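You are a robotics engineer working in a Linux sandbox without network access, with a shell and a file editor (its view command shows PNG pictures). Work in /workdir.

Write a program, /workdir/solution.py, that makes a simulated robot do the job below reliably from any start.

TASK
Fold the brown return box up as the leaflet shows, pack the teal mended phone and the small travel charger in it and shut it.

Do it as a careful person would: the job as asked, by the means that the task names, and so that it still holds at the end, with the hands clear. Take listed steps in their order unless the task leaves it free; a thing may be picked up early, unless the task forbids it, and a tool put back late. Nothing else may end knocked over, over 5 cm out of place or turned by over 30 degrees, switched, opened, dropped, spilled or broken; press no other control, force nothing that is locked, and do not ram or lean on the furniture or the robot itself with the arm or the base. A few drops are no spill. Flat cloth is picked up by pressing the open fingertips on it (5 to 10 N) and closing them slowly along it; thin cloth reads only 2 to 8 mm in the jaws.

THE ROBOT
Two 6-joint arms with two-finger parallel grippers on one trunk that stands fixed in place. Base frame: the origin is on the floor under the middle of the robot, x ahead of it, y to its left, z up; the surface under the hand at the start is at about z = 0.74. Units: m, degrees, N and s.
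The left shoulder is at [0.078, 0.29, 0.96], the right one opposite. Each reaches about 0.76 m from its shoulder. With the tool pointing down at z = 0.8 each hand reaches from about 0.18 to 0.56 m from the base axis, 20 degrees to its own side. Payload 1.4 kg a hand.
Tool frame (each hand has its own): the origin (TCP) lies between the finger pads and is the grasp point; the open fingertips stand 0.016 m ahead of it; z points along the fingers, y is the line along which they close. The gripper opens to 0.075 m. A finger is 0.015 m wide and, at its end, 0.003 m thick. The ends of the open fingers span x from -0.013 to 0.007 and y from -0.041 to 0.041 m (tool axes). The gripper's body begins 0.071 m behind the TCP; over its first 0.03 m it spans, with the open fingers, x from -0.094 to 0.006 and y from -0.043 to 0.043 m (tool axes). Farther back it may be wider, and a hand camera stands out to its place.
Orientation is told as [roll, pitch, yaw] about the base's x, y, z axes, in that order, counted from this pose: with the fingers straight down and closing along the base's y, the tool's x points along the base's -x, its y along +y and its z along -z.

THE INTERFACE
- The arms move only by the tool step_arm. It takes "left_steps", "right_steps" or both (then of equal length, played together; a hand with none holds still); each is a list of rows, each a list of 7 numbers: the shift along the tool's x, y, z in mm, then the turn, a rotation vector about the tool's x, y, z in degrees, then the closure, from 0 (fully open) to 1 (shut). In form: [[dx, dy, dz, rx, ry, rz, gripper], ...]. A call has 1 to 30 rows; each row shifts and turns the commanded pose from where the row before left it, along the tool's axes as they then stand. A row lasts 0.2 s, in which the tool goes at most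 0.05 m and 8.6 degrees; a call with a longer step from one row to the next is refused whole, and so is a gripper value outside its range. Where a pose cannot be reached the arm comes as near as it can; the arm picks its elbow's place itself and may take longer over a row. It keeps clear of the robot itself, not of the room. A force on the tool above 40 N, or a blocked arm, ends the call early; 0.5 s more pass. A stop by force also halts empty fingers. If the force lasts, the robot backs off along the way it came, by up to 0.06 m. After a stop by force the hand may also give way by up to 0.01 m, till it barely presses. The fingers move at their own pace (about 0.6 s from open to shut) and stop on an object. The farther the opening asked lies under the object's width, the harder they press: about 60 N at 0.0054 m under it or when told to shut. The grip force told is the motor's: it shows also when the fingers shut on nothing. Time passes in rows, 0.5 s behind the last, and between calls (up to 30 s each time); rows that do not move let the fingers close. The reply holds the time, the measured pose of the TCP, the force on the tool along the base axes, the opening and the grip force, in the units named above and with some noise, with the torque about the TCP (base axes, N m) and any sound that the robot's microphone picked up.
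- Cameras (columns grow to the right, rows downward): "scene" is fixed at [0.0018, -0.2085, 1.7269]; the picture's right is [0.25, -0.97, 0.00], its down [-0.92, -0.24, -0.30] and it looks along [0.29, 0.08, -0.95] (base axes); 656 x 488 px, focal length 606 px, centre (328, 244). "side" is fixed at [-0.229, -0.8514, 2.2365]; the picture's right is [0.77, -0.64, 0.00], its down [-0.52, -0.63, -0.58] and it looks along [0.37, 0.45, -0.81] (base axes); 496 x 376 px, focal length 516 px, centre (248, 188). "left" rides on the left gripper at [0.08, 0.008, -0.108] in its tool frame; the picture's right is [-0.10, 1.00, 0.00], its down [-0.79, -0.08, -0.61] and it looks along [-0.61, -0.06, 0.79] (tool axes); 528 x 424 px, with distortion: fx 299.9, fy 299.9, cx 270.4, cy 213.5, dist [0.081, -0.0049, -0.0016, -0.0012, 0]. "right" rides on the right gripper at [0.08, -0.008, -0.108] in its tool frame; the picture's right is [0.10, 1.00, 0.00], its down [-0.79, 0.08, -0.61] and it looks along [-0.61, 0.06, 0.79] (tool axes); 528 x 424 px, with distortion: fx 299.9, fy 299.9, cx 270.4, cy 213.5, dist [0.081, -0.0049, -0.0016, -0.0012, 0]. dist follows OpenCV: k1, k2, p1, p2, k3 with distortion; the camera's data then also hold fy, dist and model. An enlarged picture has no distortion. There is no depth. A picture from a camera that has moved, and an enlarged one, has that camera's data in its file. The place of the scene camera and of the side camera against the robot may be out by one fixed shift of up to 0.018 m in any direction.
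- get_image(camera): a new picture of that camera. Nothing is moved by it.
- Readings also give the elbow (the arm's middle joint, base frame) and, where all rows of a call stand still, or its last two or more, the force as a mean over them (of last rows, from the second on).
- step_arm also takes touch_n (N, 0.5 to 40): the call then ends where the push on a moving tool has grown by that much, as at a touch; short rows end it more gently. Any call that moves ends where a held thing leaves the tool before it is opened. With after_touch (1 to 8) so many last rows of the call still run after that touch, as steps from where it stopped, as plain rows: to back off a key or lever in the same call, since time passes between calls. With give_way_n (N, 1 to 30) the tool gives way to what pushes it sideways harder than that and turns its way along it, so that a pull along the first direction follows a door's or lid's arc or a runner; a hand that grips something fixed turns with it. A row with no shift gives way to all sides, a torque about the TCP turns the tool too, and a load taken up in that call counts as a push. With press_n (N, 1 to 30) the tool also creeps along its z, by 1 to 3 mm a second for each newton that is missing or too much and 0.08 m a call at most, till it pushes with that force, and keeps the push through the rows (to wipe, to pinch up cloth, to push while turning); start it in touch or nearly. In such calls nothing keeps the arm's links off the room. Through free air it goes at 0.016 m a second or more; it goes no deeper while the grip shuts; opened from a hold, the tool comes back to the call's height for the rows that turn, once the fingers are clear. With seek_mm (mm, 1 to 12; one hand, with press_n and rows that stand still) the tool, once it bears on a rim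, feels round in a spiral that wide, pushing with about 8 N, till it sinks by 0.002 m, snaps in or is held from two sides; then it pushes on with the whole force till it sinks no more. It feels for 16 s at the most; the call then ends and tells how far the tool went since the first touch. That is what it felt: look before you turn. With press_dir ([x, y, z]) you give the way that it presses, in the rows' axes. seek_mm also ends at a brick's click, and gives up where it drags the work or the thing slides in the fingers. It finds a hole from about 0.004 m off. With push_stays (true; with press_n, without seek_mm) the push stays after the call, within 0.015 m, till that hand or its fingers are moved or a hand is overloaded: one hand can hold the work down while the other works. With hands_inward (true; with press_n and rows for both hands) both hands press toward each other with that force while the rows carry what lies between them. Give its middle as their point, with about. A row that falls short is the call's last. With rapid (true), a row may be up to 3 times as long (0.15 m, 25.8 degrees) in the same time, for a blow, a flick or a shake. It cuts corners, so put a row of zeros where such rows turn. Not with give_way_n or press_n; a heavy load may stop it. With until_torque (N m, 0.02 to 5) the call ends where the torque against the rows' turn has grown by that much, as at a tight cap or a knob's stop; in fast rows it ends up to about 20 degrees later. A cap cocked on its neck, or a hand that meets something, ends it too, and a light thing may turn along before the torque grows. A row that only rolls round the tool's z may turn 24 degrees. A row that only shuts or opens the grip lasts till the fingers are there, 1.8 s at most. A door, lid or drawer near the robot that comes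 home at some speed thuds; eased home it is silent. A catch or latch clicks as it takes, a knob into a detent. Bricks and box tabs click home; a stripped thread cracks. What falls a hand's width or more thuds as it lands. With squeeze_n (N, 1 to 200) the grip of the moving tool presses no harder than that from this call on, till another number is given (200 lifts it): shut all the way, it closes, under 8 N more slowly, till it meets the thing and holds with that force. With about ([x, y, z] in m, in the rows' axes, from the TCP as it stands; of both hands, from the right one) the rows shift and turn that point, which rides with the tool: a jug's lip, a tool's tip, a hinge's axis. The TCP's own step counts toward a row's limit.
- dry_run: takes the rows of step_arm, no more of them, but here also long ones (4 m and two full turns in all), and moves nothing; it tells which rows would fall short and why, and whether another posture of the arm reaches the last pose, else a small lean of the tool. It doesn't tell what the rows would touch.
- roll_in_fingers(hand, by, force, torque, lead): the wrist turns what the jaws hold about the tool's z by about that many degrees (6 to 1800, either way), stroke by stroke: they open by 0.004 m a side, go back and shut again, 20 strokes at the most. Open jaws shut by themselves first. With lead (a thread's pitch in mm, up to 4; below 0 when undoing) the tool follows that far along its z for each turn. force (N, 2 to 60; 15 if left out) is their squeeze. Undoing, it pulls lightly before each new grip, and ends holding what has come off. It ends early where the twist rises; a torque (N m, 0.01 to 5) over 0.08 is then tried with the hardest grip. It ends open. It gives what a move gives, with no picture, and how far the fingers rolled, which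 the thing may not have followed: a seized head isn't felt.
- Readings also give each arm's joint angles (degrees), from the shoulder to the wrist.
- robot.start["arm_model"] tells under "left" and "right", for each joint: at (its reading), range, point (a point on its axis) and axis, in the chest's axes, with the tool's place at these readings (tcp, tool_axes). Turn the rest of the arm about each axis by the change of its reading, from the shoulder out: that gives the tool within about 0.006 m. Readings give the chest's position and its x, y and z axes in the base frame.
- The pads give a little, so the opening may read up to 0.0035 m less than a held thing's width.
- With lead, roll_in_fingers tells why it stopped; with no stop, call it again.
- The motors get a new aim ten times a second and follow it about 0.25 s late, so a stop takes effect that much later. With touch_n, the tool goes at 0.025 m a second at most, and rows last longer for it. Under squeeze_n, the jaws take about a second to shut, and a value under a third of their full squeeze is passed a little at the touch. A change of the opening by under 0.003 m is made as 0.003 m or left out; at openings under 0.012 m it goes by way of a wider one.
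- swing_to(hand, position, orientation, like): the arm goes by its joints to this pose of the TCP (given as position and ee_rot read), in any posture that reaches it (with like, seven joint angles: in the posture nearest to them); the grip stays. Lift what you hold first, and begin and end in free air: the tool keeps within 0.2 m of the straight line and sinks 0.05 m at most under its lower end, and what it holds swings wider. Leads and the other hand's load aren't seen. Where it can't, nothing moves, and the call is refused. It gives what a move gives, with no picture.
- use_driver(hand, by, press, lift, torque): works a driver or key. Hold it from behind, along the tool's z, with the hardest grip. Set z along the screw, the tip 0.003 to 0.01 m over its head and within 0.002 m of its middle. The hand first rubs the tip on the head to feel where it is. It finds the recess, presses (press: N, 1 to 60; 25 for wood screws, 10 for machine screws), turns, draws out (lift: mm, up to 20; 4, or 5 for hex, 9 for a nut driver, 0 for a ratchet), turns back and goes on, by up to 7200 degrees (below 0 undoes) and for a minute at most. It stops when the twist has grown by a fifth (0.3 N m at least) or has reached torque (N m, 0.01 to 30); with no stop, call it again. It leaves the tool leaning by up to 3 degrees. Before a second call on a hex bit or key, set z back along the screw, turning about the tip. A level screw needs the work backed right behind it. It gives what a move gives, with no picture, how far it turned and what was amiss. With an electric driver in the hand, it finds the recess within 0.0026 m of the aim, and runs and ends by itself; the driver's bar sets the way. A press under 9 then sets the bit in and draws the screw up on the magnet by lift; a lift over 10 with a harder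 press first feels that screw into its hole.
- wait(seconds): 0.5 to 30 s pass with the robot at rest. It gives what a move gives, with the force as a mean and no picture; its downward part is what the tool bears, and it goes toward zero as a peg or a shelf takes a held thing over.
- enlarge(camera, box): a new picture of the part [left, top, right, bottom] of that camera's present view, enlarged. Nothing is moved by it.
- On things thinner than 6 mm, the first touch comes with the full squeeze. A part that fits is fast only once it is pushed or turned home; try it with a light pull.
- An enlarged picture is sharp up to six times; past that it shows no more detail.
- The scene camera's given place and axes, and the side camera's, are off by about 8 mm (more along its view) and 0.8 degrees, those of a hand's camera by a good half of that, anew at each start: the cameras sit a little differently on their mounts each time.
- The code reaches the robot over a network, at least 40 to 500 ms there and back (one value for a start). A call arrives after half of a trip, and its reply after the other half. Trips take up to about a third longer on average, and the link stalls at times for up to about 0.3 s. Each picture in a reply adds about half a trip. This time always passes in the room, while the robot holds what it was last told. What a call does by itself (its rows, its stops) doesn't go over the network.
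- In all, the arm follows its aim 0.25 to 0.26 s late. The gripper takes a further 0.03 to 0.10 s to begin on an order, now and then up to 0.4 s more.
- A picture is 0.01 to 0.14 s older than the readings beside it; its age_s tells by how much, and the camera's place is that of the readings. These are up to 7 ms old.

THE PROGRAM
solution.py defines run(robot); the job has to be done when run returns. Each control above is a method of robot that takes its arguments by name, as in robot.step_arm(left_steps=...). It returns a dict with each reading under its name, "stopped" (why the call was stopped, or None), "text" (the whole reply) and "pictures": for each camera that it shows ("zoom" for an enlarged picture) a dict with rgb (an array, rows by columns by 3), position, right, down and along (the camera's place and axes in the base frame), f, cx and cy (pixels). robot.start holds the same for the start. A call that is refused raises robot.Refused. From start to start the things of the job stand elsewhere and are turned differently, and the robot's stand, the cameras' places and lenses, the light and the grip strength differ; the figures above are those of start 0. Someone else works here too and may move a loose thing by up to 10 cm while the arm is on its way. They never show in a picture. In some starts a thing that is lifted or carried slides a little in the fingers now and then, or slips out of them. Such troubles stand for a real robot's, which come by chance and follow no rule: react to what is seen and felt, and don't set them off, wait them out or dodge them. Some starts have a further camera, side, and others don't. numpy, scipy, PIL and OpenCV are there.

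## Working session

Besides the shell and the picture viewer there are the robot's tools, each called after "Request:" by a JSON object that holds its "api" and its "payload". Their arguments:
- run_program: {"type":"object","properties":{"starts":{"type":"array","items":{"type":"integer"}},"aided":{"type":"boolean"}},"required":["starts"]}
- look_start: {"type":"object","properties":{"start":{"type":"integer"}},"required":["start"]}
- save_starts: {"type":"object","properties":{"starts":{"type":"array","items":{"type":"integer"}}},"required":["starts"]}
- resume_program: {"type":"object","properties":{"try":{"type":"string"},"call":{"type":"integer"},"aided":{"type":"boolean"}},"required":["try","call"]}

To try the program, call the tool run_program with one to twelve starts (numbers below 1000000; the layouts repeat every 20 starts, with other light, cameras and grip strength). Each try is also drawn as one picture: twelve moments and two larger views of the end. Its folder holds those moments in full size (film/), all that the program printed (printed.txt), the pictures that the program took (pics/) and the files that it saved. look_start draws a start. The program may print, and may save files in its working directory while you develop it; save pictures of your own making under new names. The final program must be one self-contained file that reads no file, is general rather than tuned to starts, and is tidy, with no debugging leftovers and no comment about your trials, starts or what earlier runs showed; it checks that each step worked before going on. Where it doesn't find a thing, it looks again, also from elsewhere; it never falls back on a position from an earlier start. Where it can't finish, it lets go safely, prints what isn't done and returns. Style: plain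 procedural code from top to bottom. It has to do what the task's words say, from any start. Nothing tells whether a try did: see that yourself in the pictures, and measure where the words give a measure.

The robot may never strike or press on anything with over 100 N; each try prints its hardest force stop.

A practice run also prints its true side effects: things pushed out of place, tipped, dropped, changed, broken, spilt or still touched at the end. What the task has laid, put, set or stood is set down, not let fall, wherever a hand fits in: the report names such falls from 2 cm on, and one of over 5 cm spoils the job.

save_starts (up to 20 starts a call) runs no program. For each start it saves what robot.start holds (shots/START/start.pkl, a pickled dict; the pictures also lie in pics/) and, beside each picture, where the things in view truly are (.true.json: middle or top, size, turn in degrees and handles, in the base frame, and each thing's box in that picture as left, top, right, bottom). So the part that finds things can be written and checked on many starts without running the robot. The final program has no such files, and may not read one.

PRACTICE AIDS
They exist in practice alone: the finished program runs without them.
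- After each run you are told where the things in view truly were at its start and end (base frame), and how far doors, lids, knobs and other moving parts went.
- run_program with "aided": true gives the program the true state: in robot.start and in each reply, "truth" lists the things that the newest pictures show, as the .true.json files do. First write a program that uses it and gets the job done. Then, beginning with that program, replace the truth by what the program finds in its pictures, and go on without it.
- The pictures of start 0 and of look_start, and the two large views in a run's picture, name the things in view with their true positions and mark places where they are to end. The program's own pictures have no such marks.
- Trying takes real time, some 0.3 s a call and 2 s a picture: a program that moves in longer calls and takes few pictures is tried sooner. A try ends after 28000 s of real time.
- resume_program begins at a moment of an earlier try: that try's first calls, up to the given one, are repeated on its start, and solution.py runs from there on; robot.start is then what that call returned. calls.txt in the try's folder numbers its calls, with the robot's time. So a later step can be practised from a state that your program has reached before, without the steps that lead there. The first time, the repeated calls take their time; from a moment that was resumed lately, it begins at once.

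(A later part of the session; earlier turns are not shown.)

```bash
cd /workdir && cat src/g_lid.py src/h_things.py src/c_box.py src/e_cal.py
```

```text
def take_front(height=20):
    """Take the finished front wall between the right hand's fingers."""
    hold, = best_of("right", ([S["box"] @ frame(leaning(180, aside, 180), (along, -0.0581, height / 1000))]
                              for along in (0, 0.03, -0.03) for aside in (15, 25, 35, 0)), 12)
    come_to("right", hold, closure(0.026))
    set_grip("right", 1.0, rows=5, squeeze_n=30)
    return inv(S["box"]) @ hold


def release_front():
    ease_off("right", [tip("right")] * 2)
    set_grip("right", closure(0.022), squeeze_n=200)
    withdraw("right")


def raise_back():
    """Tilt the tray so that the left hand gets under the lid's end, and swing the back wall upright with the lid on it."""
    hold = take_front()
    pivot = S["box"] @ frame(p=(0, -0.063, 0))
    go("right", pivot @ frame(rx(6 * DEG)) @ inv(pivot) @ S["box"] @ hold, pace=0.004, within=0.002)
    H = crease("back")
    out = heading(H[:3, 0])
    angles, radii = np.r_[np.arange(2, 105, 3), 104], np.r_[np.linspace(0.172, 0.14, 20), [0.14] * 16]
    start, *poses = best_of("left", ([touching(R, carry(H, (0.205, 0, 0.001)), -UP)] + arc(H, R, angles, radii)[0]
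                                     for R in leans_of("left", out, (52, 45))))
    come_to("left", start, 1.0)
    go("left", poses[0], pace=0.008)
    follow("right", [S["box"] @ hold] * 3, [[(-UP * 4, None)]] * 3)
    expect({"back": 40}, ("back", "lid"))
    follow("left", poses[1:], rest=2)
    peek("back up", "left", "right")
    follow("left", poses[:11:-1])
    go("left", drawn_back(tip("left"), 0.06))
    release_front()
    withdraw("left")


def crease_flat(name, folder, along, radius, turns, peak=178):
    """Rock the box onto its lid, so that a wing or the flap comes down on one hand's fingertips, and fold that flat."""
    pinner, sense = ("right", 1) if folder == "left" else ("left", -1)
    H = crease(name, angles={**S["angles"], "back": 0, "lid": 0})
    along *= np.sign(H[:3, 1] @ S["box"][:3, 1])
    angles = np.r_[np.linspace(10, peak, 28), peak, peak]
    out = heading(H[:3, 0])

    def plan(R):
        under = touching(R, carry(H, (radius - 0.001, along, -CARD / 2)), -UP)
        return [shifted(drawn_back(under, 0.03), H[:3, 0] * 0.01), under] + arc(H, R, angles, radius, along)[0]

    start, under, *poses = best_of(folder, (plan(leaning(out + off, 50, out + off + sense * camera)) for off in turns for camera in (90, 65)))
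    normals = arc(H, np.eye(3), angles, radius)[1]
    come_to(folder, start, 1.0, 0.14, 0.004)
    go(folder, under, pace=0.012, within=0.0015)

    def rocking(R):
        panels = [crease("back") @ frame(ry(-angle * DEG)) for angle in np.linspace(S["angles"]["back"] + 14, 0, 16)]
        return [touching(R, carry(P, (0.094, 0, CARD / 2)), -P[:3, 2]) for P in panels]

    rock = best_of(pinner, map(rocking, leans_of(pinner, out + 180, (30, 38))))
    come_to(pinner, rock[0], 1.0, 0.14)
    forces = np.r_[np.zeros(len(rock) - 3), np.linspace(1, 20, 8)]
    follow(pinner, rock + rock[-1:] * 5, [[(-UP * f, None)] for f in forces], rest=2)
    peek("rocked", folder, pinner)
    expect({name: 76 if name == "flap" else 91}, ("back", "lid"), (name,))
    track(folder, poses, [[(n * 5, None)] for n in normals])
    peek(name + " peak", folder)
    ease_off(folder, poses[-5:10:-1])
    go(folder, drawn_back(tip(folder), 0.06), pace=0.01)
    unpin(pinner)
    follow(pinner, rock[-5::-1])
    for hand in (pinner, folder):
        withdraw(hand)
    rock_back()


def rock_back():
    """The box may stay on its lid: ease the tray down onto the board with a hand astride its front wall."""
    hand = "right" if abs(yaw_of(S["box"])) < 45 * DEG else "left"
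    hinge = S["box"] @ frame(p=(0, 0.0616, 0))
    ridge = [carry(hinge @ frame(rx(-tilt * DEG)), (0, -0.12, 0.04)) - UP * 0.014 for tilt in np.linspace(S["angles"]["back"], 0, 14)]
    leans = [S["box"][:3, :3] @ leaning(way, aside, way) for aside in (15, 0, 30) for way in (180, 0)]
    poses = best_of(hand, ([frame(R, point) for point in ridge] for R in leans))
    come_to(hand, poses[0], closure(0.05), 0.16, 0.004)
    follow(hand, poses[1:], grip=[closure(w) for w in np.linspace(0.05, 0.03, 13)], rest=1)
    withdraw(hand)


def on_corner(back, lid, lean, width, depth):
    """The left hand's pose astride the lid's front corner, with its rear fingertip this far down the lid's outer face."""
    P = placed("lid", angles={"back": back, "lid": lid})
    rear = heading(S["box"][:3, 1])
    R = leaning(rear, lean, rear + 90) @ ry(-np.interp(lean, (-30, 50), (22, 10)) * DEG)
    return frame(R, carry(P, (0.01, 0.215 - depth, -CARD / 2 - 0.0005)) - R[:, 1] * np.sign(R[:, 1] @ S["box"][:3, 1]) * width / 2)


def lid_way(keys, counts):
    """Each key holds the back wall's and the lid's crease angles, the hand's lean, its opening and depth (mm), and its push."""
    rows = np.vstack([keys[:1]] + [np.linspace(a, b, n + 1)[1:] for a, b, n in zip(keys, keys[1:], counts)])
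    return ([on_corner(*row[:3], *row[3:5] / 1000) for row in rows], [[(in_section(row[5:]), None)] for row in rows],
            [closure(row[3] / 1000) for row in rows])


def lid_station():
    edge = S["edge"][1, 3]
    return lying(0.35, max(min(edge - 0.07, 0.11), edge - 0.215), -6 * DEG)


def shut_lid():
    """Swing the lid over with the left hand astride its corner; the front finger bends the flap in behind the front wall."""
    take_front(26)
    poses, pushes, grips = lid_way([(30, 3, 52, 50, 14, 0, 0), (42, 5, 52, 50, 14, 0, 0), (70, 8, 52, 46, 14, -1.3, 0.5),
                                    (86, 10, 50, 40, 18, -2, -1), (89, 17, 42, 35, 22, -1.5, -3)], (3, 7, 5, 4))
    come_to("left", drawn_back(poses[0], 0.03), closure(0.05), 0.16)
    expect({"back": 88, "lid": 92, "flap": 86}, ("back", "lid"))
    track("left", poses, pushes, grips=grips, most=3)
    release_front()
    poses, pushes, grips = lid_way([(89, 17, 42, 35, 22, -1.5, -3), (89, 40, 0, 35, 22, -1, -2.5), (89, 58, -19, 22, 22, 0, -2.5),
                                    (88, 80, -38, 22, 22, 0.5, -2.5), (88, 84, -25, 32, 22, 0, -3), (88, 87, -5, 32, 22, 0, -5),
                                    (90, 90, 10, 32, 22, -1, -8), (90, 90, 10, 32, 22, -1, -14)], (9, 6, 6, 3, 3, 3, 3))
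    track("left", poses[1:], pushes[1:], grips=grips[1:], most=3)
    T = tip("left")
    ease_off("left", [shifted(T, UP * z) for z in (0.001, 0.001, 0.002, 0.003)])
    go("left", shifted(T, UP * 0.03), pace=0.006)
    peek("let go", "left")
    withdraw("left")


# ---------------------------------------------------------------- the phone and the charger

SIZES = {"phone": np.array([0.112, 0.046, 0.017]), "charger": np.array([0.045, 0.032, 0.023])}     # the charger without its prongs
BERTHS = {"phone": 0.0225, "charger": -0.025}       # where each lies in the box, toward the lid from its middle
BITES = {"phone": 0.004, "charger": 0.012}           # how high above their undersides the fingertips take them


def blobs(name, picture):
    """Patches on the table that look like the thing, as (misfit, pose on the board)."""
    rgb = np.log(cv2.GaussianBlur(picture["rgb"].astype(np.float32), (0, 0), 0.7) + 6)
    image = rgb[..., 1] - rgb[..., 0] if name == "phone" else rgb.min(2)
    image[picture["hidden"]] = np.nan
    size = SIZES[name]
    xs, ys = np.arange(0.1, 0.8, 0.001), np.arange(-0.55, 0.5, 0.001)
    view = from_above(picture, image, xs, ys, BOARD_Z + 0.7 * size[2])
    if not np.isfinite(view).any():
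        return
    if name == "phone":
        levels, tidying = np.nanpercentile(view, 80) + np.array([0.035, 0.06, 0.1, 0.17, 0.3]), cv2.MORPH_CLOSE
    else:
        levels, tidying = np.arange(3.9, 5.5, 0.12), cv2.MORPH_OPEN
    for level in levels:
        mask = cv2.morphologyEx(np.uint8(view > level), tidying, np.ones((9, 9), np.uint8))
        for contour in cv2.findContours(mask, cv2.RETR_LIST, cv2.CHAIN_APPROX_SIMPLE)[0]:
            (column, row), sides, angle = cv2.minAreaRect(contour)
            off = np.abs(np.sort(sides)[::-1] - size[:2] * 1000 - 2)
            filled = cv2.contourArea(cv2.convexHull(contour) if name == "phone" else contour) / (sides[0] * sides[1] + 1)
            if off.max() < 16 and filled > 0.75 and cv2.contourArea(contour, True) < 0:
                yaw = (90 - angle if sides[0] > sides[1] else -angle) * DEG
                pose = frame(rz(yaw), (xs[0] + row / 1000, ys[0] + column / 1000, BOARD_Z))
                ring = sample(view, cv2.boxPoints(((column, row), (sides[0] + 18, sides[1] + 18), angle))[None])
                core = sample(view, cv2.boxPoints(((column, row), (sides[0] - 14, sides[1] - 14), angle))[None])
                contrast = np.nanmin(core) - np.nanmax(ring) if name == "charger" and np.isfinite(ring).any() else 1
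                yield off.sum() / 20 + 3 * (1 - filled) - min(contrast, 1), pose


def find_thing(name, picture):
    found = sorted(blobs(name, picture), key=lambda pair: pair[0])
    if name == "charger" and "phone" in S:
        found = [pair for pair in found if (np.abs(inv(S["phone"]) @ pair[1])[:2, 3] > SIZES["phone"][:2] / 2).any()]
    S["dbg"] = found
    if found and found[0][0] < 0.45:
        pose = found[0][1]
        return shifted(pose, UP * CARD * (np.abs(inv(S["box"]) @ pose)[:2, 3] < (0.08, 0.06)).all())


def locate(name):
    """Look for a thing with the scene camera, and from above with the right hand where that fails."""
    for x, y in ((0.42, -0.17), (0.38, 0.1)):
        pose = find_thing(name, look_closely(corners((-260, 260), (-240, 240), (0,)) + (x, y, BOARD_Z)))
        if pose is not None:
            return pose
    for x, y in ((0.32, -0.25), (0.48, -0.25), (0.46, -0.05), (0.32, 0.0)):
        travel("right", viewpoint("right", np.array([x, y, BOARD_Z]), leaning(180, 10, 180), 0.34), grip=0.0)
        pose = find_thing(name, look("right"))
        if pose is not None:
            return pose
    raise GiveUp(f"the {name} is not to be seen")


def berth(name):
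    return S["box"] @ frame(p=(0, BERTHS[name], CARD / 2))


def is_packed(name):
    off = inv(berth(name)) @ S[name]
    return (np.abs(off[:2, 3]) < (0.013, 0.007)).all() and abs(off[1, 0]) < np.sin(12 * DEG)


def carrying_plans(name):
    """Ways to take a thing across its width and set it in its berth: over it, on it, before the box, over the berth, in it."""
    for tilt in (0, 12, -10, 24, 33):
        for ends in ((0, 0), (180, 0), (0, 180), (180, 180)):
            hold = frame(leaning(0, tilt, 0), (0, 0, BITES[name] + 0.005 * abs(np.sin(tilt * DEG))))
            take, put = (T @ frame(rz(end * DEG)) @ hold for T, end in zip((S[name], berth(name)), ends))
            before = shifted(put, S["box"][:3, 1] * (-0.075 - SIZES[name][1] / 2 - BERTHS[name]))
            yield [shifted(take, UP * 0.075), take, shifted(before, UP * 0.028), shifted(put, UP * 0.047), put]


def take(name):
    """Close in on a thing, watching it through the hand camera, and grip it; returns the rest of the way."""
    width = SIZES[name][1]
    for height in (0.06, 0.03) * 3:
        plan = best_of("right", carrying_plans(name), 12)
        over = shifted(plan[1], UP * height)
        if height > 0.05:
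            come_to("right", over, 0.0, 0.1, 0.004)
        else:
            travel("right", over)
        last, picture = S[name], look("right")
        keep(f"{S['robot'].n}_{name}", picture)
        S[name] = find_thing(name, picture)
        if S[name] is None:
            raise GiveUp(f"the {name} is gone")
        print(name, height, (S[name] - last)[:3, 3] * 1000, S["dbg"][0][0])
        if height < 0.05 and norm((S[name] - last)[:2, 3]) < 0.01:
            break
    plan = best_of("right", carrying_plans(name), 12)
    travel("right", shifted(plan[1], UP * 0.025), grip=closure(width + 0.02))
    go("right", plan[1], pace=0.01, within=0.002)
    set_grip("right", 1.0, rows=6, squeeze_n=35)
    print("width", S["right"]["width"])
    if not 0.6 * width < S["right"]["width"] < width + 0.004:
        set_grip("right", 0.0, squeeze_n=200)
        raise GiveUp(f"the {name} is not in the fingers")
    return plan[2:]


def pack(name):
    S[name] = locate(name)
    before, over, put = take(name)
    go("right", shifted(tip("right"), UP * 0.03), pace=0.012)
    travel("right", before)
    go("right", frame(before[:3, :3], (*before[:2, 3], over[2, 3])), pace=0.012, within=0.0015)
    peek("held", "right")
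    go("right", over, pace=0.012, within=0.0015)
    go("right", shifted(put, UP * 0.005), pace=0.01, within=0.0015)
    follow("right", [shifted(put, UP * z) for z in (0.003, 0.001, 0, 0)], [[(-UP * f, None)] for f in (0, 1, 2, 2)], rest=2)
    peek("down", "right")
    set_grip("right", closure(S["right"]["width"] + 0.006), squeeze_n=200)
    go("right", drawn_back(tip("right"), 0.05), pace=0.01)
    withdraw("right")


# ---------------------------------------------------------------- the folding box

# Each panel's parent, the middle of its crease (mm) and the way in which it lies from there.
CREASES = {"front": ("base", (0, -61.6), (0, -1)), "top": ("front", (0, -100.7), (0, -1)), "inner": ("top", (0, -107.7), (0, -1)),
           "back": ("base", (0, 61.6), (0, 1)), "lid": ("back", (0, 100.5), (0, 1)), "flap": ("lid", (0, 213.6), (0, 1))}
SIDES = {"left": -1, "right": 1}
for side, s in SIDES.items():
    CREASES[side + " side"] = ("base", (s * 81.5, 0), (s, 0))
    CREASES[side + " front ear"] = (side + " side", (s * 101.9, -58.1), (0, -1))
    CREASES[side + " back ear"] = (side + " side", (s * 101.9, 58.1), (0, 1))
    CREASES[side + " wing"] = ("lid", (s * 77, 160), (s, 0))


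def flat_crease(name):
    _, middle, way = CREASES[name]
    return frame(rz(np.arctan2(way[1], way[0])), (middle[0] / 1000, middle[1] / 1000, 0))


def placed(name, box=None, angles=None):
    """The move that takes a panel from the flat blank's axes to where it is in the room."""
    box, angles = S["box"] if box is None else box, S["angles"] if angles is None else angles
    if name == "base":
        return box
    return crease(name, box, angles) @ frame(ry(-angles[name] * DEG)) @ inv(flat_crease(name))


def crease(name, box=None, angles=None):
    """A crease's frame: x where its panel would lie unfolded, y along it, z toward the inside of the box."""
    return placed(CREASES[name][0], box, angles) @ flat_crease(name)


def spot(u, v, z=0.0):
    return carry(S["box"], np.array([u, v, z]) / 1000)


def heading(v):
    return np.arctan2(v[1], v[0]) / DEG


# ---------------------------------------------------------------- getting one's bearings

# Views of the blank for a hand camera: the hand's pitch, roll and turn (degrees), and the distance.
SURVEY = [(5, 0, 0, .36), (0, 0, 60, .3), (25, 25, 50, .26), (30, 0, 0, .2), (25, -25, -50, .26), (0, 0, -60, .28), (0, 0, 0, .22)]


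def look_at_blank():
    return look_closely(carry(S["box"], np.c_[OUTLINE * 1.1, 0 * OUTLINE[:, 0]]))


def find_blank():
    for _ in range(3):
        S["scene"] = look("scene")
        _, S["box"] = search_blank(S["scene"])
        S["spells"].append(S["box"])
        if use_view(look_at_blank()):
            return calibrate()
        S["spells"].pop()
    raise Unfinished("the flat box is not to be seen")


def blank_has_stayed():
    fit = fit_blank(look_at_blank(), S["box"])
    if fit is None:
        return False
    moved = inv(S["scene_views"][-1]["seen"]) @ fit[0]
    shift = S["scene_views"][-1]["pose"][:3, :3] @ (fit[0] - S["scene_views"][-1]["seen"])[:3, 3]
    sight = unit(S["box"][:3, 3] - S["scene"]["pose"][:3, 3])
    return norm(np.cross(shift, sight)) < 0.002 and abs(yaw_of(moved)) < 1 * DEG


def survey(hand):
    middle = carry(S["box"], (0, 0.02, 0))
    way = np.arctan2(*(middle - ARM_FOOT[hand])[1::-1])
    for i, (pitch, roll, turn, distance) in enumerate(SURVEY):
        turns = (rz(way) @ ry(-(pitch + more) * DEG) @ rx(roll * DEG) @ POINT_DOWN @ rz(turn * DEG) for more in range(0, 40, 5))
        T = next((T for T in (viewpoint(hand, middle, R, distance) for R in turns) if slack(hand, T) > 3), None)
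        if T is not None:
            a, b = S[hand]["aim"], joints_for(hand, T)
            send({hand: list(np.linspace(a, b, int(np.abs(b - a).max() / (6 * DEG)) + 2)[1:]) + [b] * 2})
            if use_view(look(hand)) and len(S[hand]["views"]) == 1:
                calibrate()
    go(hand, shifted(tip(hand), UP * 0.08), park(hand))


def get_bearings():
    """Find the blank and the board's edge, and calibrate both arms on views of the blank."""
    S.update(spells=[], scene_views=[], errors=np.zeros(42), angles=dict.fromkeys(CREASES, 0.0), touched=[], caught=set())
    for hand in HANDS:
        swing(hand, park(hand))
    find_blank()
    for hand in HANDS:
        for _ in range(3):
            S[hand]["views"] = []
            survey(hand)
            if blank_has_stayed() and len(S[hand]["views"]) > 3:
                break
            print("   again", hand, len(S[hand]["views"]))
            S[hand]["views"] = []
            find_blank()
        else:
            raise Unfinished(f"the {hand} hand's camera does not show the box")
    r = calibrate()
    S["calibrated"] = True
    S["edge"] = find_edge(S["scene"])
    print("cal", round(np.sqrt((r ** 2).mean()), 2), round(np.abs(r).max(), 1), [(len(S[h]["views"]), len(S[h]["apexes"])) for h in HANDS], "edge", S["edge"][1, 3].round(3), round(yaw_of(S["edge"]) / DEG))
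```

```bash
cd /workdir && cat src/dev.py src/c_fit.py
```

```text
# ---------------------------------------------------------------- development only
import pickle, time, os
np.set_printoptions(suppress=True, precision=1, linewidth=200)


class Counted:
    def __init__(self, robot, n=0):
        self.robot, self.n, self.start, self.Refused, self.last = robot, n, robot.start, robot.Refused, robot.start

    def __getattr__(self, name):
        def call(**kw):
            self.n += 1
            self.last = getattr(self.robot, name)(**kw)
            for l in self.last["text"].splitlines():
                if "heard" in l: print("   >>", self.n, l)
            return self.last
        return call


def ckpt(name):
    pickle.dump(({k: v for k, v in S.items() if k != "robot"}, S["robot"].n), open(f"ck_{name}.pkl", "wb"))
    open("ck.txt", "a").write(f"{name} {S['robot'].n}\n")


def restore(robot, path):
    state, n = pickle.load(open(path, "rb"))
    S.clear(); S.update(state); S["robot"] = Counted(robot, n)


def truth():
    return {t["name"].replace("brown return box", "").strip() or "box": t for t in S["robot"].last.get("truth", [])}


def tell(label="", *hands):
    t = truth()
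    s = label
    for k, v in t.items():
        pass
    for h in hands:
        s += f" {h[0]}tip {carry(inv(S['box']), tip(h)[:3, 3]) * 1000} w {S[h]['width'] * 1000:.1f} F {np.array(S['reply'][h + '_wrist_force'])}"
    if "box" in t: s += f" box {t['box']['centre']} {t['box']['yaw']} tilt {t['box']['tilt']}"
    s += " | " + ", ".join(f"{abbr(short(k))} {v['now']:.0f}" for k, v in t.items() if "now" in v and abs(v["now"]) > 2.9)
    snd = {k: v for k, v in S["reply"].items() if "sound" in k or "hear" in k}
    print(s, snd or "")


def keep(name, picture):
    pickle.dump((picture, truth(), {k: S[k] for k in ("box", "angles", "gauge") if k in S}), open(f"p_{name}.pkl", "wb"))
    cv2.imwrite(f"p_{name}.png", picture["rgb"][..., ::-1])


def snap(name, r=0.15, c=None):
    c = S["box"][:3, 3] if c is None else c
    keep(name, look_closely(c + corners((-r * 700, r * 700), (-r * 700, r * 700), (0, 40))))


def short(k):
    return {"front wall": "front", "wall top": "top", "inner wall": "inner", "back wall": "back", "lid flap": "flap"}.get(k, k.replace("lid wing", "wing"))


def cheat(name="seen"):
    """Follow the box by the truth (aided runs only)."""
    p = look_closely(spot(0, 30) + corners((-190, 190), (-190, 190), (0, 40)))
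    t = truth()
    if "box" in t:
        T = lying(*t["box"]["centre"][:2], t["box"]["yaw"] * DEG)
        if "gauge" not in S: S["gauge"] = S["box"] @ inv(T)
        S["box"] = S["gauge"] @ T
    for k, v in t.items():
        if "now" in v: S["angles"][short(k)] = v["now"]
    if name:
        keep(f"{S['robot'].n:04d}_" + name.replace(" ", "_"), p); tell(f"{S['robot'].n} {name}:")


def peek(label, *hands):
    if not any(w in label for w in S.get("peeks", [])): return
    p = look(hands[0])
    t = truth()
    keep(f"{S['robot'].n}_" + label.replace(" ", "_"), p)
    tell(label, *hands)




def inbox_(p):
    return carry(inv(S["box"]), p) * 1000


def trace(hand, T):
    p = look(S["trace"] if S["trace"] in HANDS else hand)
    keep(f"{S['robot'].n}_tr", p)
    t = truth()
    print(f"w{S[hand]['width'] * 1000:.0f}", inbox_(tip(hand)[:3, 3]), inbox_(tip(hand)[:3, 3]) - inbox_(T[:3, 3]), "F", inbox_(np.array(S["reply"][hand + "_wrist_force"]) / 1000 + S["box"][:3, 3]),
          ", ".join(f"{short(k).replace('left ', 'L').replace('right ', 'R')} {v['now']:.0f}" for k, v in t.items() if "now" in v and abs(v["now"]) > 2.9 and any(w in k for w in S.get("watch", [""]))))


def model_force(hand):
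    q = S[hand]["q"]; T = true_tip(hand, q)
    J = np.array([np.r_[(true_tip(hand, q + e * 1e-5) - T)[:3, 3], rotvec(true_tip(hand, q + e * 1e-5)[:3, :3] @ T[:3, :3].T)] for e in np.eye(6)]) / 1e-5
    return inbox_(np.linalg.solve(J, STIFFNESS * (S[hand]["aim"] - q))[:3] / 1000 + S["box"][:3, 3])


def extra():
    return [l for l in S["reply"]["text"].splitlines() if not l.startswith(("left", "right", "chest", "time"))]


def abbr(k):
    return k.replace("left ", "L").replace("right ", "R").replace(" ear", "E").replace("front", "fr").replace("back", "bk")


def report(pictures, state, match, seen):
    t = truth()
    n = S["robot"].n
    line = f"{n} {S.get('what')}: m{match * 100:.0f}/{seen * 100:.0f} at {state['x']:.0f},{state['y']:.0f},{state['yaw']:.0f}"
    if "box" in t and "gauge" in S:
        T = S["gauge"] @ lying(*t["box"]["centre"][:2], t["box"]["yaw"] * DEG)
        line += f" err {state['x'] - T[0, 3] * 1000:.0f},{state['y'] - T[1, 3] * 1000:.0f},{wrap(state['yaw'] * DEG - yaw_of(T)) / DEG:.0f}"
        if t["box"]["tilt"]: line += f" TILT {t['box']['tilt']}"
    now = {short(k): v["now"] for k, v in t.items() if "now" in v}
    old = S.get("before", state)
    for k in CREASES:
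        off = k in now and abs(now[k] - state[k]) > 4
        if off or abs(state[k] - old[k]) > 6:
            line += f" {abbr(k)} {state[k]:.0f}" + (f"({now[k]:.0f}{'!' * off})" if k in now else "")
    print(line)
    for i, p in enumerate(pictures):
        name = f"{n:04d}_{i}_" + re.sub(r"\W", "_", str(S.get("what")))[:12]
        p = {k: v for k, v in p.items() if k not in ("card", "flutes", "unsure")}
        pickle.dump((p, t, dict({k: S[k] for k in ("box", "angles", "gauge", "touched", "caught", "before") if k in S}, state=state)), open(f"p_{name}.pkl", "wb"))
        cv2.imwrite(f"p_{name}.png", p["rgb"][..., ::-1])


def gauge():
    look_at_blank()
    t = truth()
    if "box" in t: S["gauge"] = S["box"] @ inv(lying(*t["box"]["centre"][:2], t["box"]["yaw"] * DEG))


# ---------------------------------------------------------------- seeing the box as it is folded

def mirrored(half):
    return half + [(-u, v) for u, v in half[::-1]]


PANELS = {"base": mirrored([(81.5, -61.6), (81.5, 61.6)]), "front": mirrored([(83.3, -100.7), (83.3, -61.6)]),
          "top": mirrored([(79, -107.7), (79, -100.7)]), "inner": mirrored([(60.5, -148.3), (75.8, -145.3), (78.7, -107.7)]),
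          "back": mirrored([(82, 61.6), (82, 100.5)]), "lid": mirrored([(78.3, 100.5), (78.3, 213.6)]),
          "flap": mirrored([(72.3, 213.6), (60.5, 245.3)])}
for side, s in SIDES.items():
    for part, shape in {"side": [(81.5, -59), (121, -59), (121, 59), (81.5, 59)],
                        "front ear": [(84.8, -109.3), (109.3, -109.3), (119, -89.5), (119, -58.1), (84.8, -58.1)],
                        "back ear": [(85, 58.1), (119, 58.1), (119, 85), (109, 105), (85, 105)],
                        "wing": [(77, 107), (88.3, 111.3), (99, 123), (108.4, 141), (108.4, 195.5), (77, 208.5)]}.items():
        PANELS[f"{side} {part}"] = [(s * u, v) for u, v in shape[::s]]
CORNERS = np.array([shape + shape[-1:] * (6 - len(shape)) for shape in PANELS.values()]) / 1000
SLABS = np.concatenate([np.pad(CORNERS, ((0, 0), (0, 0), (0, 1)), constant_values=z) for z in (-CARD / 2, CARD / 2)], 1)
OUTWARD = (np.roll(CORNERS, -1, 1) - CORNERS)[..., ::-1] * (1, -1)
HINGES = {name: (flat_crease(name), inv(flat_crease(name))) for name in CREASES}


def ribbon_samples():
    """Points on the cut edges that show the card's flutes, with their normals and their panels' numbers."""
    samples = [(i, point, normal) for i, name in enumerate(PANELS) if " " in name
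               for point, normal in zip(*edge_samples(np.array(PANELS[name]) / 1000, 0.003, 0.015)) if normal[0] * np.sign(point[0]) > 0.8]
    owners, points, normals = map(np.array, zip(*samples))
    return owners, np.c_[points, 0 * owners], np.c_[normals, 0 * owners]


RIBBON_PANELS, RIBBON_POINTS, RIBBON_NORMALS = ribbon_samples()


def panel_moves(state):
    moves = {"base": lying(state["x"] / 1000, state["y"] / 1000, state["yaw"] * DEG)}
    for name, (parent, _, _) in CREASES.items():
        moves[name] = moves[parent] @ HINGES[name][0] @ frame(ry(-state[name] * DEG)) @ HINGES[name][1]
    return np.array([moves[name] for name in PANELS])


def slab_corners(moves):
    return SLABS @ moves[:, :3, :3].transpose(0, 2, 1) + moves[:, None, :3, 3]


def silhouette(picture, moves):
    mask = np.zeros(picture["rgb"].shape[:2], np.uint8)
    for spots in np.int32(np.clip(project(picture, slab_corners(moves)), -4000, 4000) * 16):
        cv2.fillConvexPoly(mask, cv2.convexHull(spots), 1, shift=4)
    return mask


def ribbons(picture, moves):
    """Where the cut edges fall in the picture, and how squarely each shows; 0 where a panel hides it."""
    R, eye = moves[:, :3, :3], picture["pose"][:3, 3]
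    X = np.einsum("nij,nj->ni", R[RIBBON_PANELS], RIBBON_POINTS) + moves[RIBBON_PANELS, :3, 3]
    facing = np.einsum("nij,nj->ni", R[RIBBON_PANELS], RIBBON_NORMALS) @ unit(eye - X[0])
    start, end = (X - moves[:, None, :3, 3]) @ R, (eye - moves[:, None, :3, 3]) @ R
    share = start[..., 2:] / (start[..., 2:] - end[..., 2:])
    hits = (start + share * (end - start))[..., :2]
    inside = (hits @ OUTWARD.transpose(0, 2, 1) <= (CORNERS * OUTWARD).sum(2)[:, None]).all(2)
    covered = (inside & (share[..., 0] > 1e-4) & (share[..., 0] < 1)).any(0)
    return project(picture, X), np.clip(1.6 * facing - 0.4, 0, 1) * ~covered


def read_card(picture):
    """Add to a picture its grain (mm per pixel), and how much each pixel looks like card and like a cut edge."""
    grain = 1000 * norm(picture["pose"][:3, 3] - S["box"][:3, 3]) / picture["f"]
    warm = warmth(picture)
    grey = np.percentile(warm[~picture["hidden"]], 25)
    brown = np.percentile(warm[~picture["hidden"]], 97)
    card = np.clip((warm - (grey + 0.6 * (brown - grey))) / (0.15 * (brown - grey)), -1, 1)
    body = np.zeros(card.shape, np.uint8)
    for shape in BODY if "hand" not in picture else ():
        cv2.fillConvexPoly(body, cv2.convexHull(np.int32(np.clip(project(picture, shape), -9000, 9000))), 1)
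    card = np.where((body > 0) & (card < 0), 0.3 * card, card) * ~picture["hidden"]
    light = cv2.GaussianBlur(np.log(picture["rgb"][..., 0].astype(np.float32) + 8), (0, 0), 0.55 / grain)
    slope_x, slope_y = (cv2.Sobel(light, -1, *order, scale=1 / (8 * grain)) for order in ((1, 0), (0, 1)))
    a, b, c = (cv2.GaussianBlur(part, (0, 0), 1.3 / grain) for part in (slope_x ** 2, slope_x * slope_y, slope_y ** 2))
    flutes = np.sqrt(np.maximum((a + c) / 2 - np.hypot((a - c) / 2, b), 0))
    flutes *= cv2.dilate(np.uint8(card > 0), np.ones((int(6 / grain) | 1,) * 2, np.uint8))
    flutes = np.minimum(flutes / max(np.percentile(flutes[flutes > 0], 98.5), 0.04), 1.3)
    picture.update(grain=grain, card=np.float32(card), flutes=np.float32(flutes), unsure=picture["hidden"] | (body > 0))
    return picture


def agreement(pictures, state):
    """How well the box in this state explains the pictures, in square millimetres."""
    moves, total = panel_moves(state), 0.0
    for picture in pictures:
        mask = silhouette(picture, moves)
        spots, facing = ribbons(picture, moves)
        total += cv2.mean(picture["card"], mask)[0] * cv2.countNonZero(mask) * picture["grain"] ** 2
        total += 24 * facing @ np.nan_to_num(sample(picture["flutes"], spots[None])[0] - 0.25)
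    return total


def shift_roughly(picture, state, turns):
    """The best place for the box's silhouette anywhere in the picture, turned by one of these angles."""
    step = max(1, round(3 / picture["grain"]))
    card = cv2.blur(picture["card"], (step, step))[::step, ::step]
    size = [2 * n for n in card.shape]
    spectrum, best = np.fft.rfft2(card, size), (-np.inf,)
    for turn in turns:
        mask = silhouette(picture, panel_moves({**state, "yaw": state["yaw"] + turn}))[::step, ::step]
        scores = np.fft.irfft2(spectrum * np.fft.rfft2(mask, size).conj(), size)
        best = max(best, (scores.max(), turn, np.unravel_index(scores.argmax(), size)))
    shift = step * ((np.array(best[2]) + card.shape) % size - card.shape)[::-1]
    middle = np.array([state["x"], state["y"], 1000 * BOARD_Z + 15]) / 1000
    slopes = project(picture, middle + np.eye(3)[:2] / 1000) - project(picture, middle)
    dx, dy = np.linalg.solve(slopes.T, shift)
    return {**state, "x": state["x"] + dx, "y": state["y"] + dy, "yaw": state["yaw"] + best[1]}


def fit_state(pictures, state, groups):
    """Search each group of creases through all their angles, and polish the pose and all angles in smaller and smaller steps."""
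    expected = dict(state)
    searched = {name for group in groups for name in group}
    free = [name for name in CREASES if name in searched or state[name] > 15 and name not in S["caught"]]

    def merit(state):
        return agreement(pictures, state) - sum(min(abs(state[name] - expected[name]), 20) * (1.5 if name in searched else 3) for name in free)

    def polish(state, steps):
        best = merit(state)
        for step in steps:
            for name in ["x", "y", "yaw"] + free:
                for sense in (1, -1):
                    while True:
                        trial = {**state, name: state[name] + sense * step * {"x": 1, "y": 1, "yaw": 0.5}.get(name, 2)}
                        score = merit(trial)
                        if score <= best or name in CREASES and not 0 <= trial[name] < 125:
                            break
                        state, best = trial, score
        return state

    state = polish(state, (2, 1))
    for group in groups:
        grid = itertools.product(range(0, 116, 3 * len(group) + len(group) // 3 * 5), repeat=len(group))
        state = max([state] + [{**state, **dict(zip(group, angles))} for angles in grid], key=merit)
    return polish(state, (2, 1, 1, 0.5, 0.5, 0.25))


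def outline_match(picture, state):
    """The share of the box's outline that has card just inside and none just outside, and the share that is in view."""
    mask = silhouette(picture, panel_moves(state))
    inside, outside = (cv2.distanceTransform(m, cv2.DIST_L2, 3) * picture["grain"] for m in (mask, 1 - mask))
    rim, ring = (inside > 2.5) & (inside < 5), (outside > 2) & (outside < 4.5)
    seen = ~picture["unsure"]
    wrong = (rim & seen & (picture["card"] < 0)).sum() + (ring & seen & (picture["card"] > 0)).sum()
    return 1 - 2 * wrong / (((rim | ring) & seen).sum() + 1), ((rim | ring) & seen).sum() / ((rim | ring).sum() + 1)


def box_state():
    return {**S["angles"], "x": S["box"][0, 3] * 1000, "y": S["box"][1, 3] * 1000, "yaw": yaw_of(S["box"]) / DEG}
```

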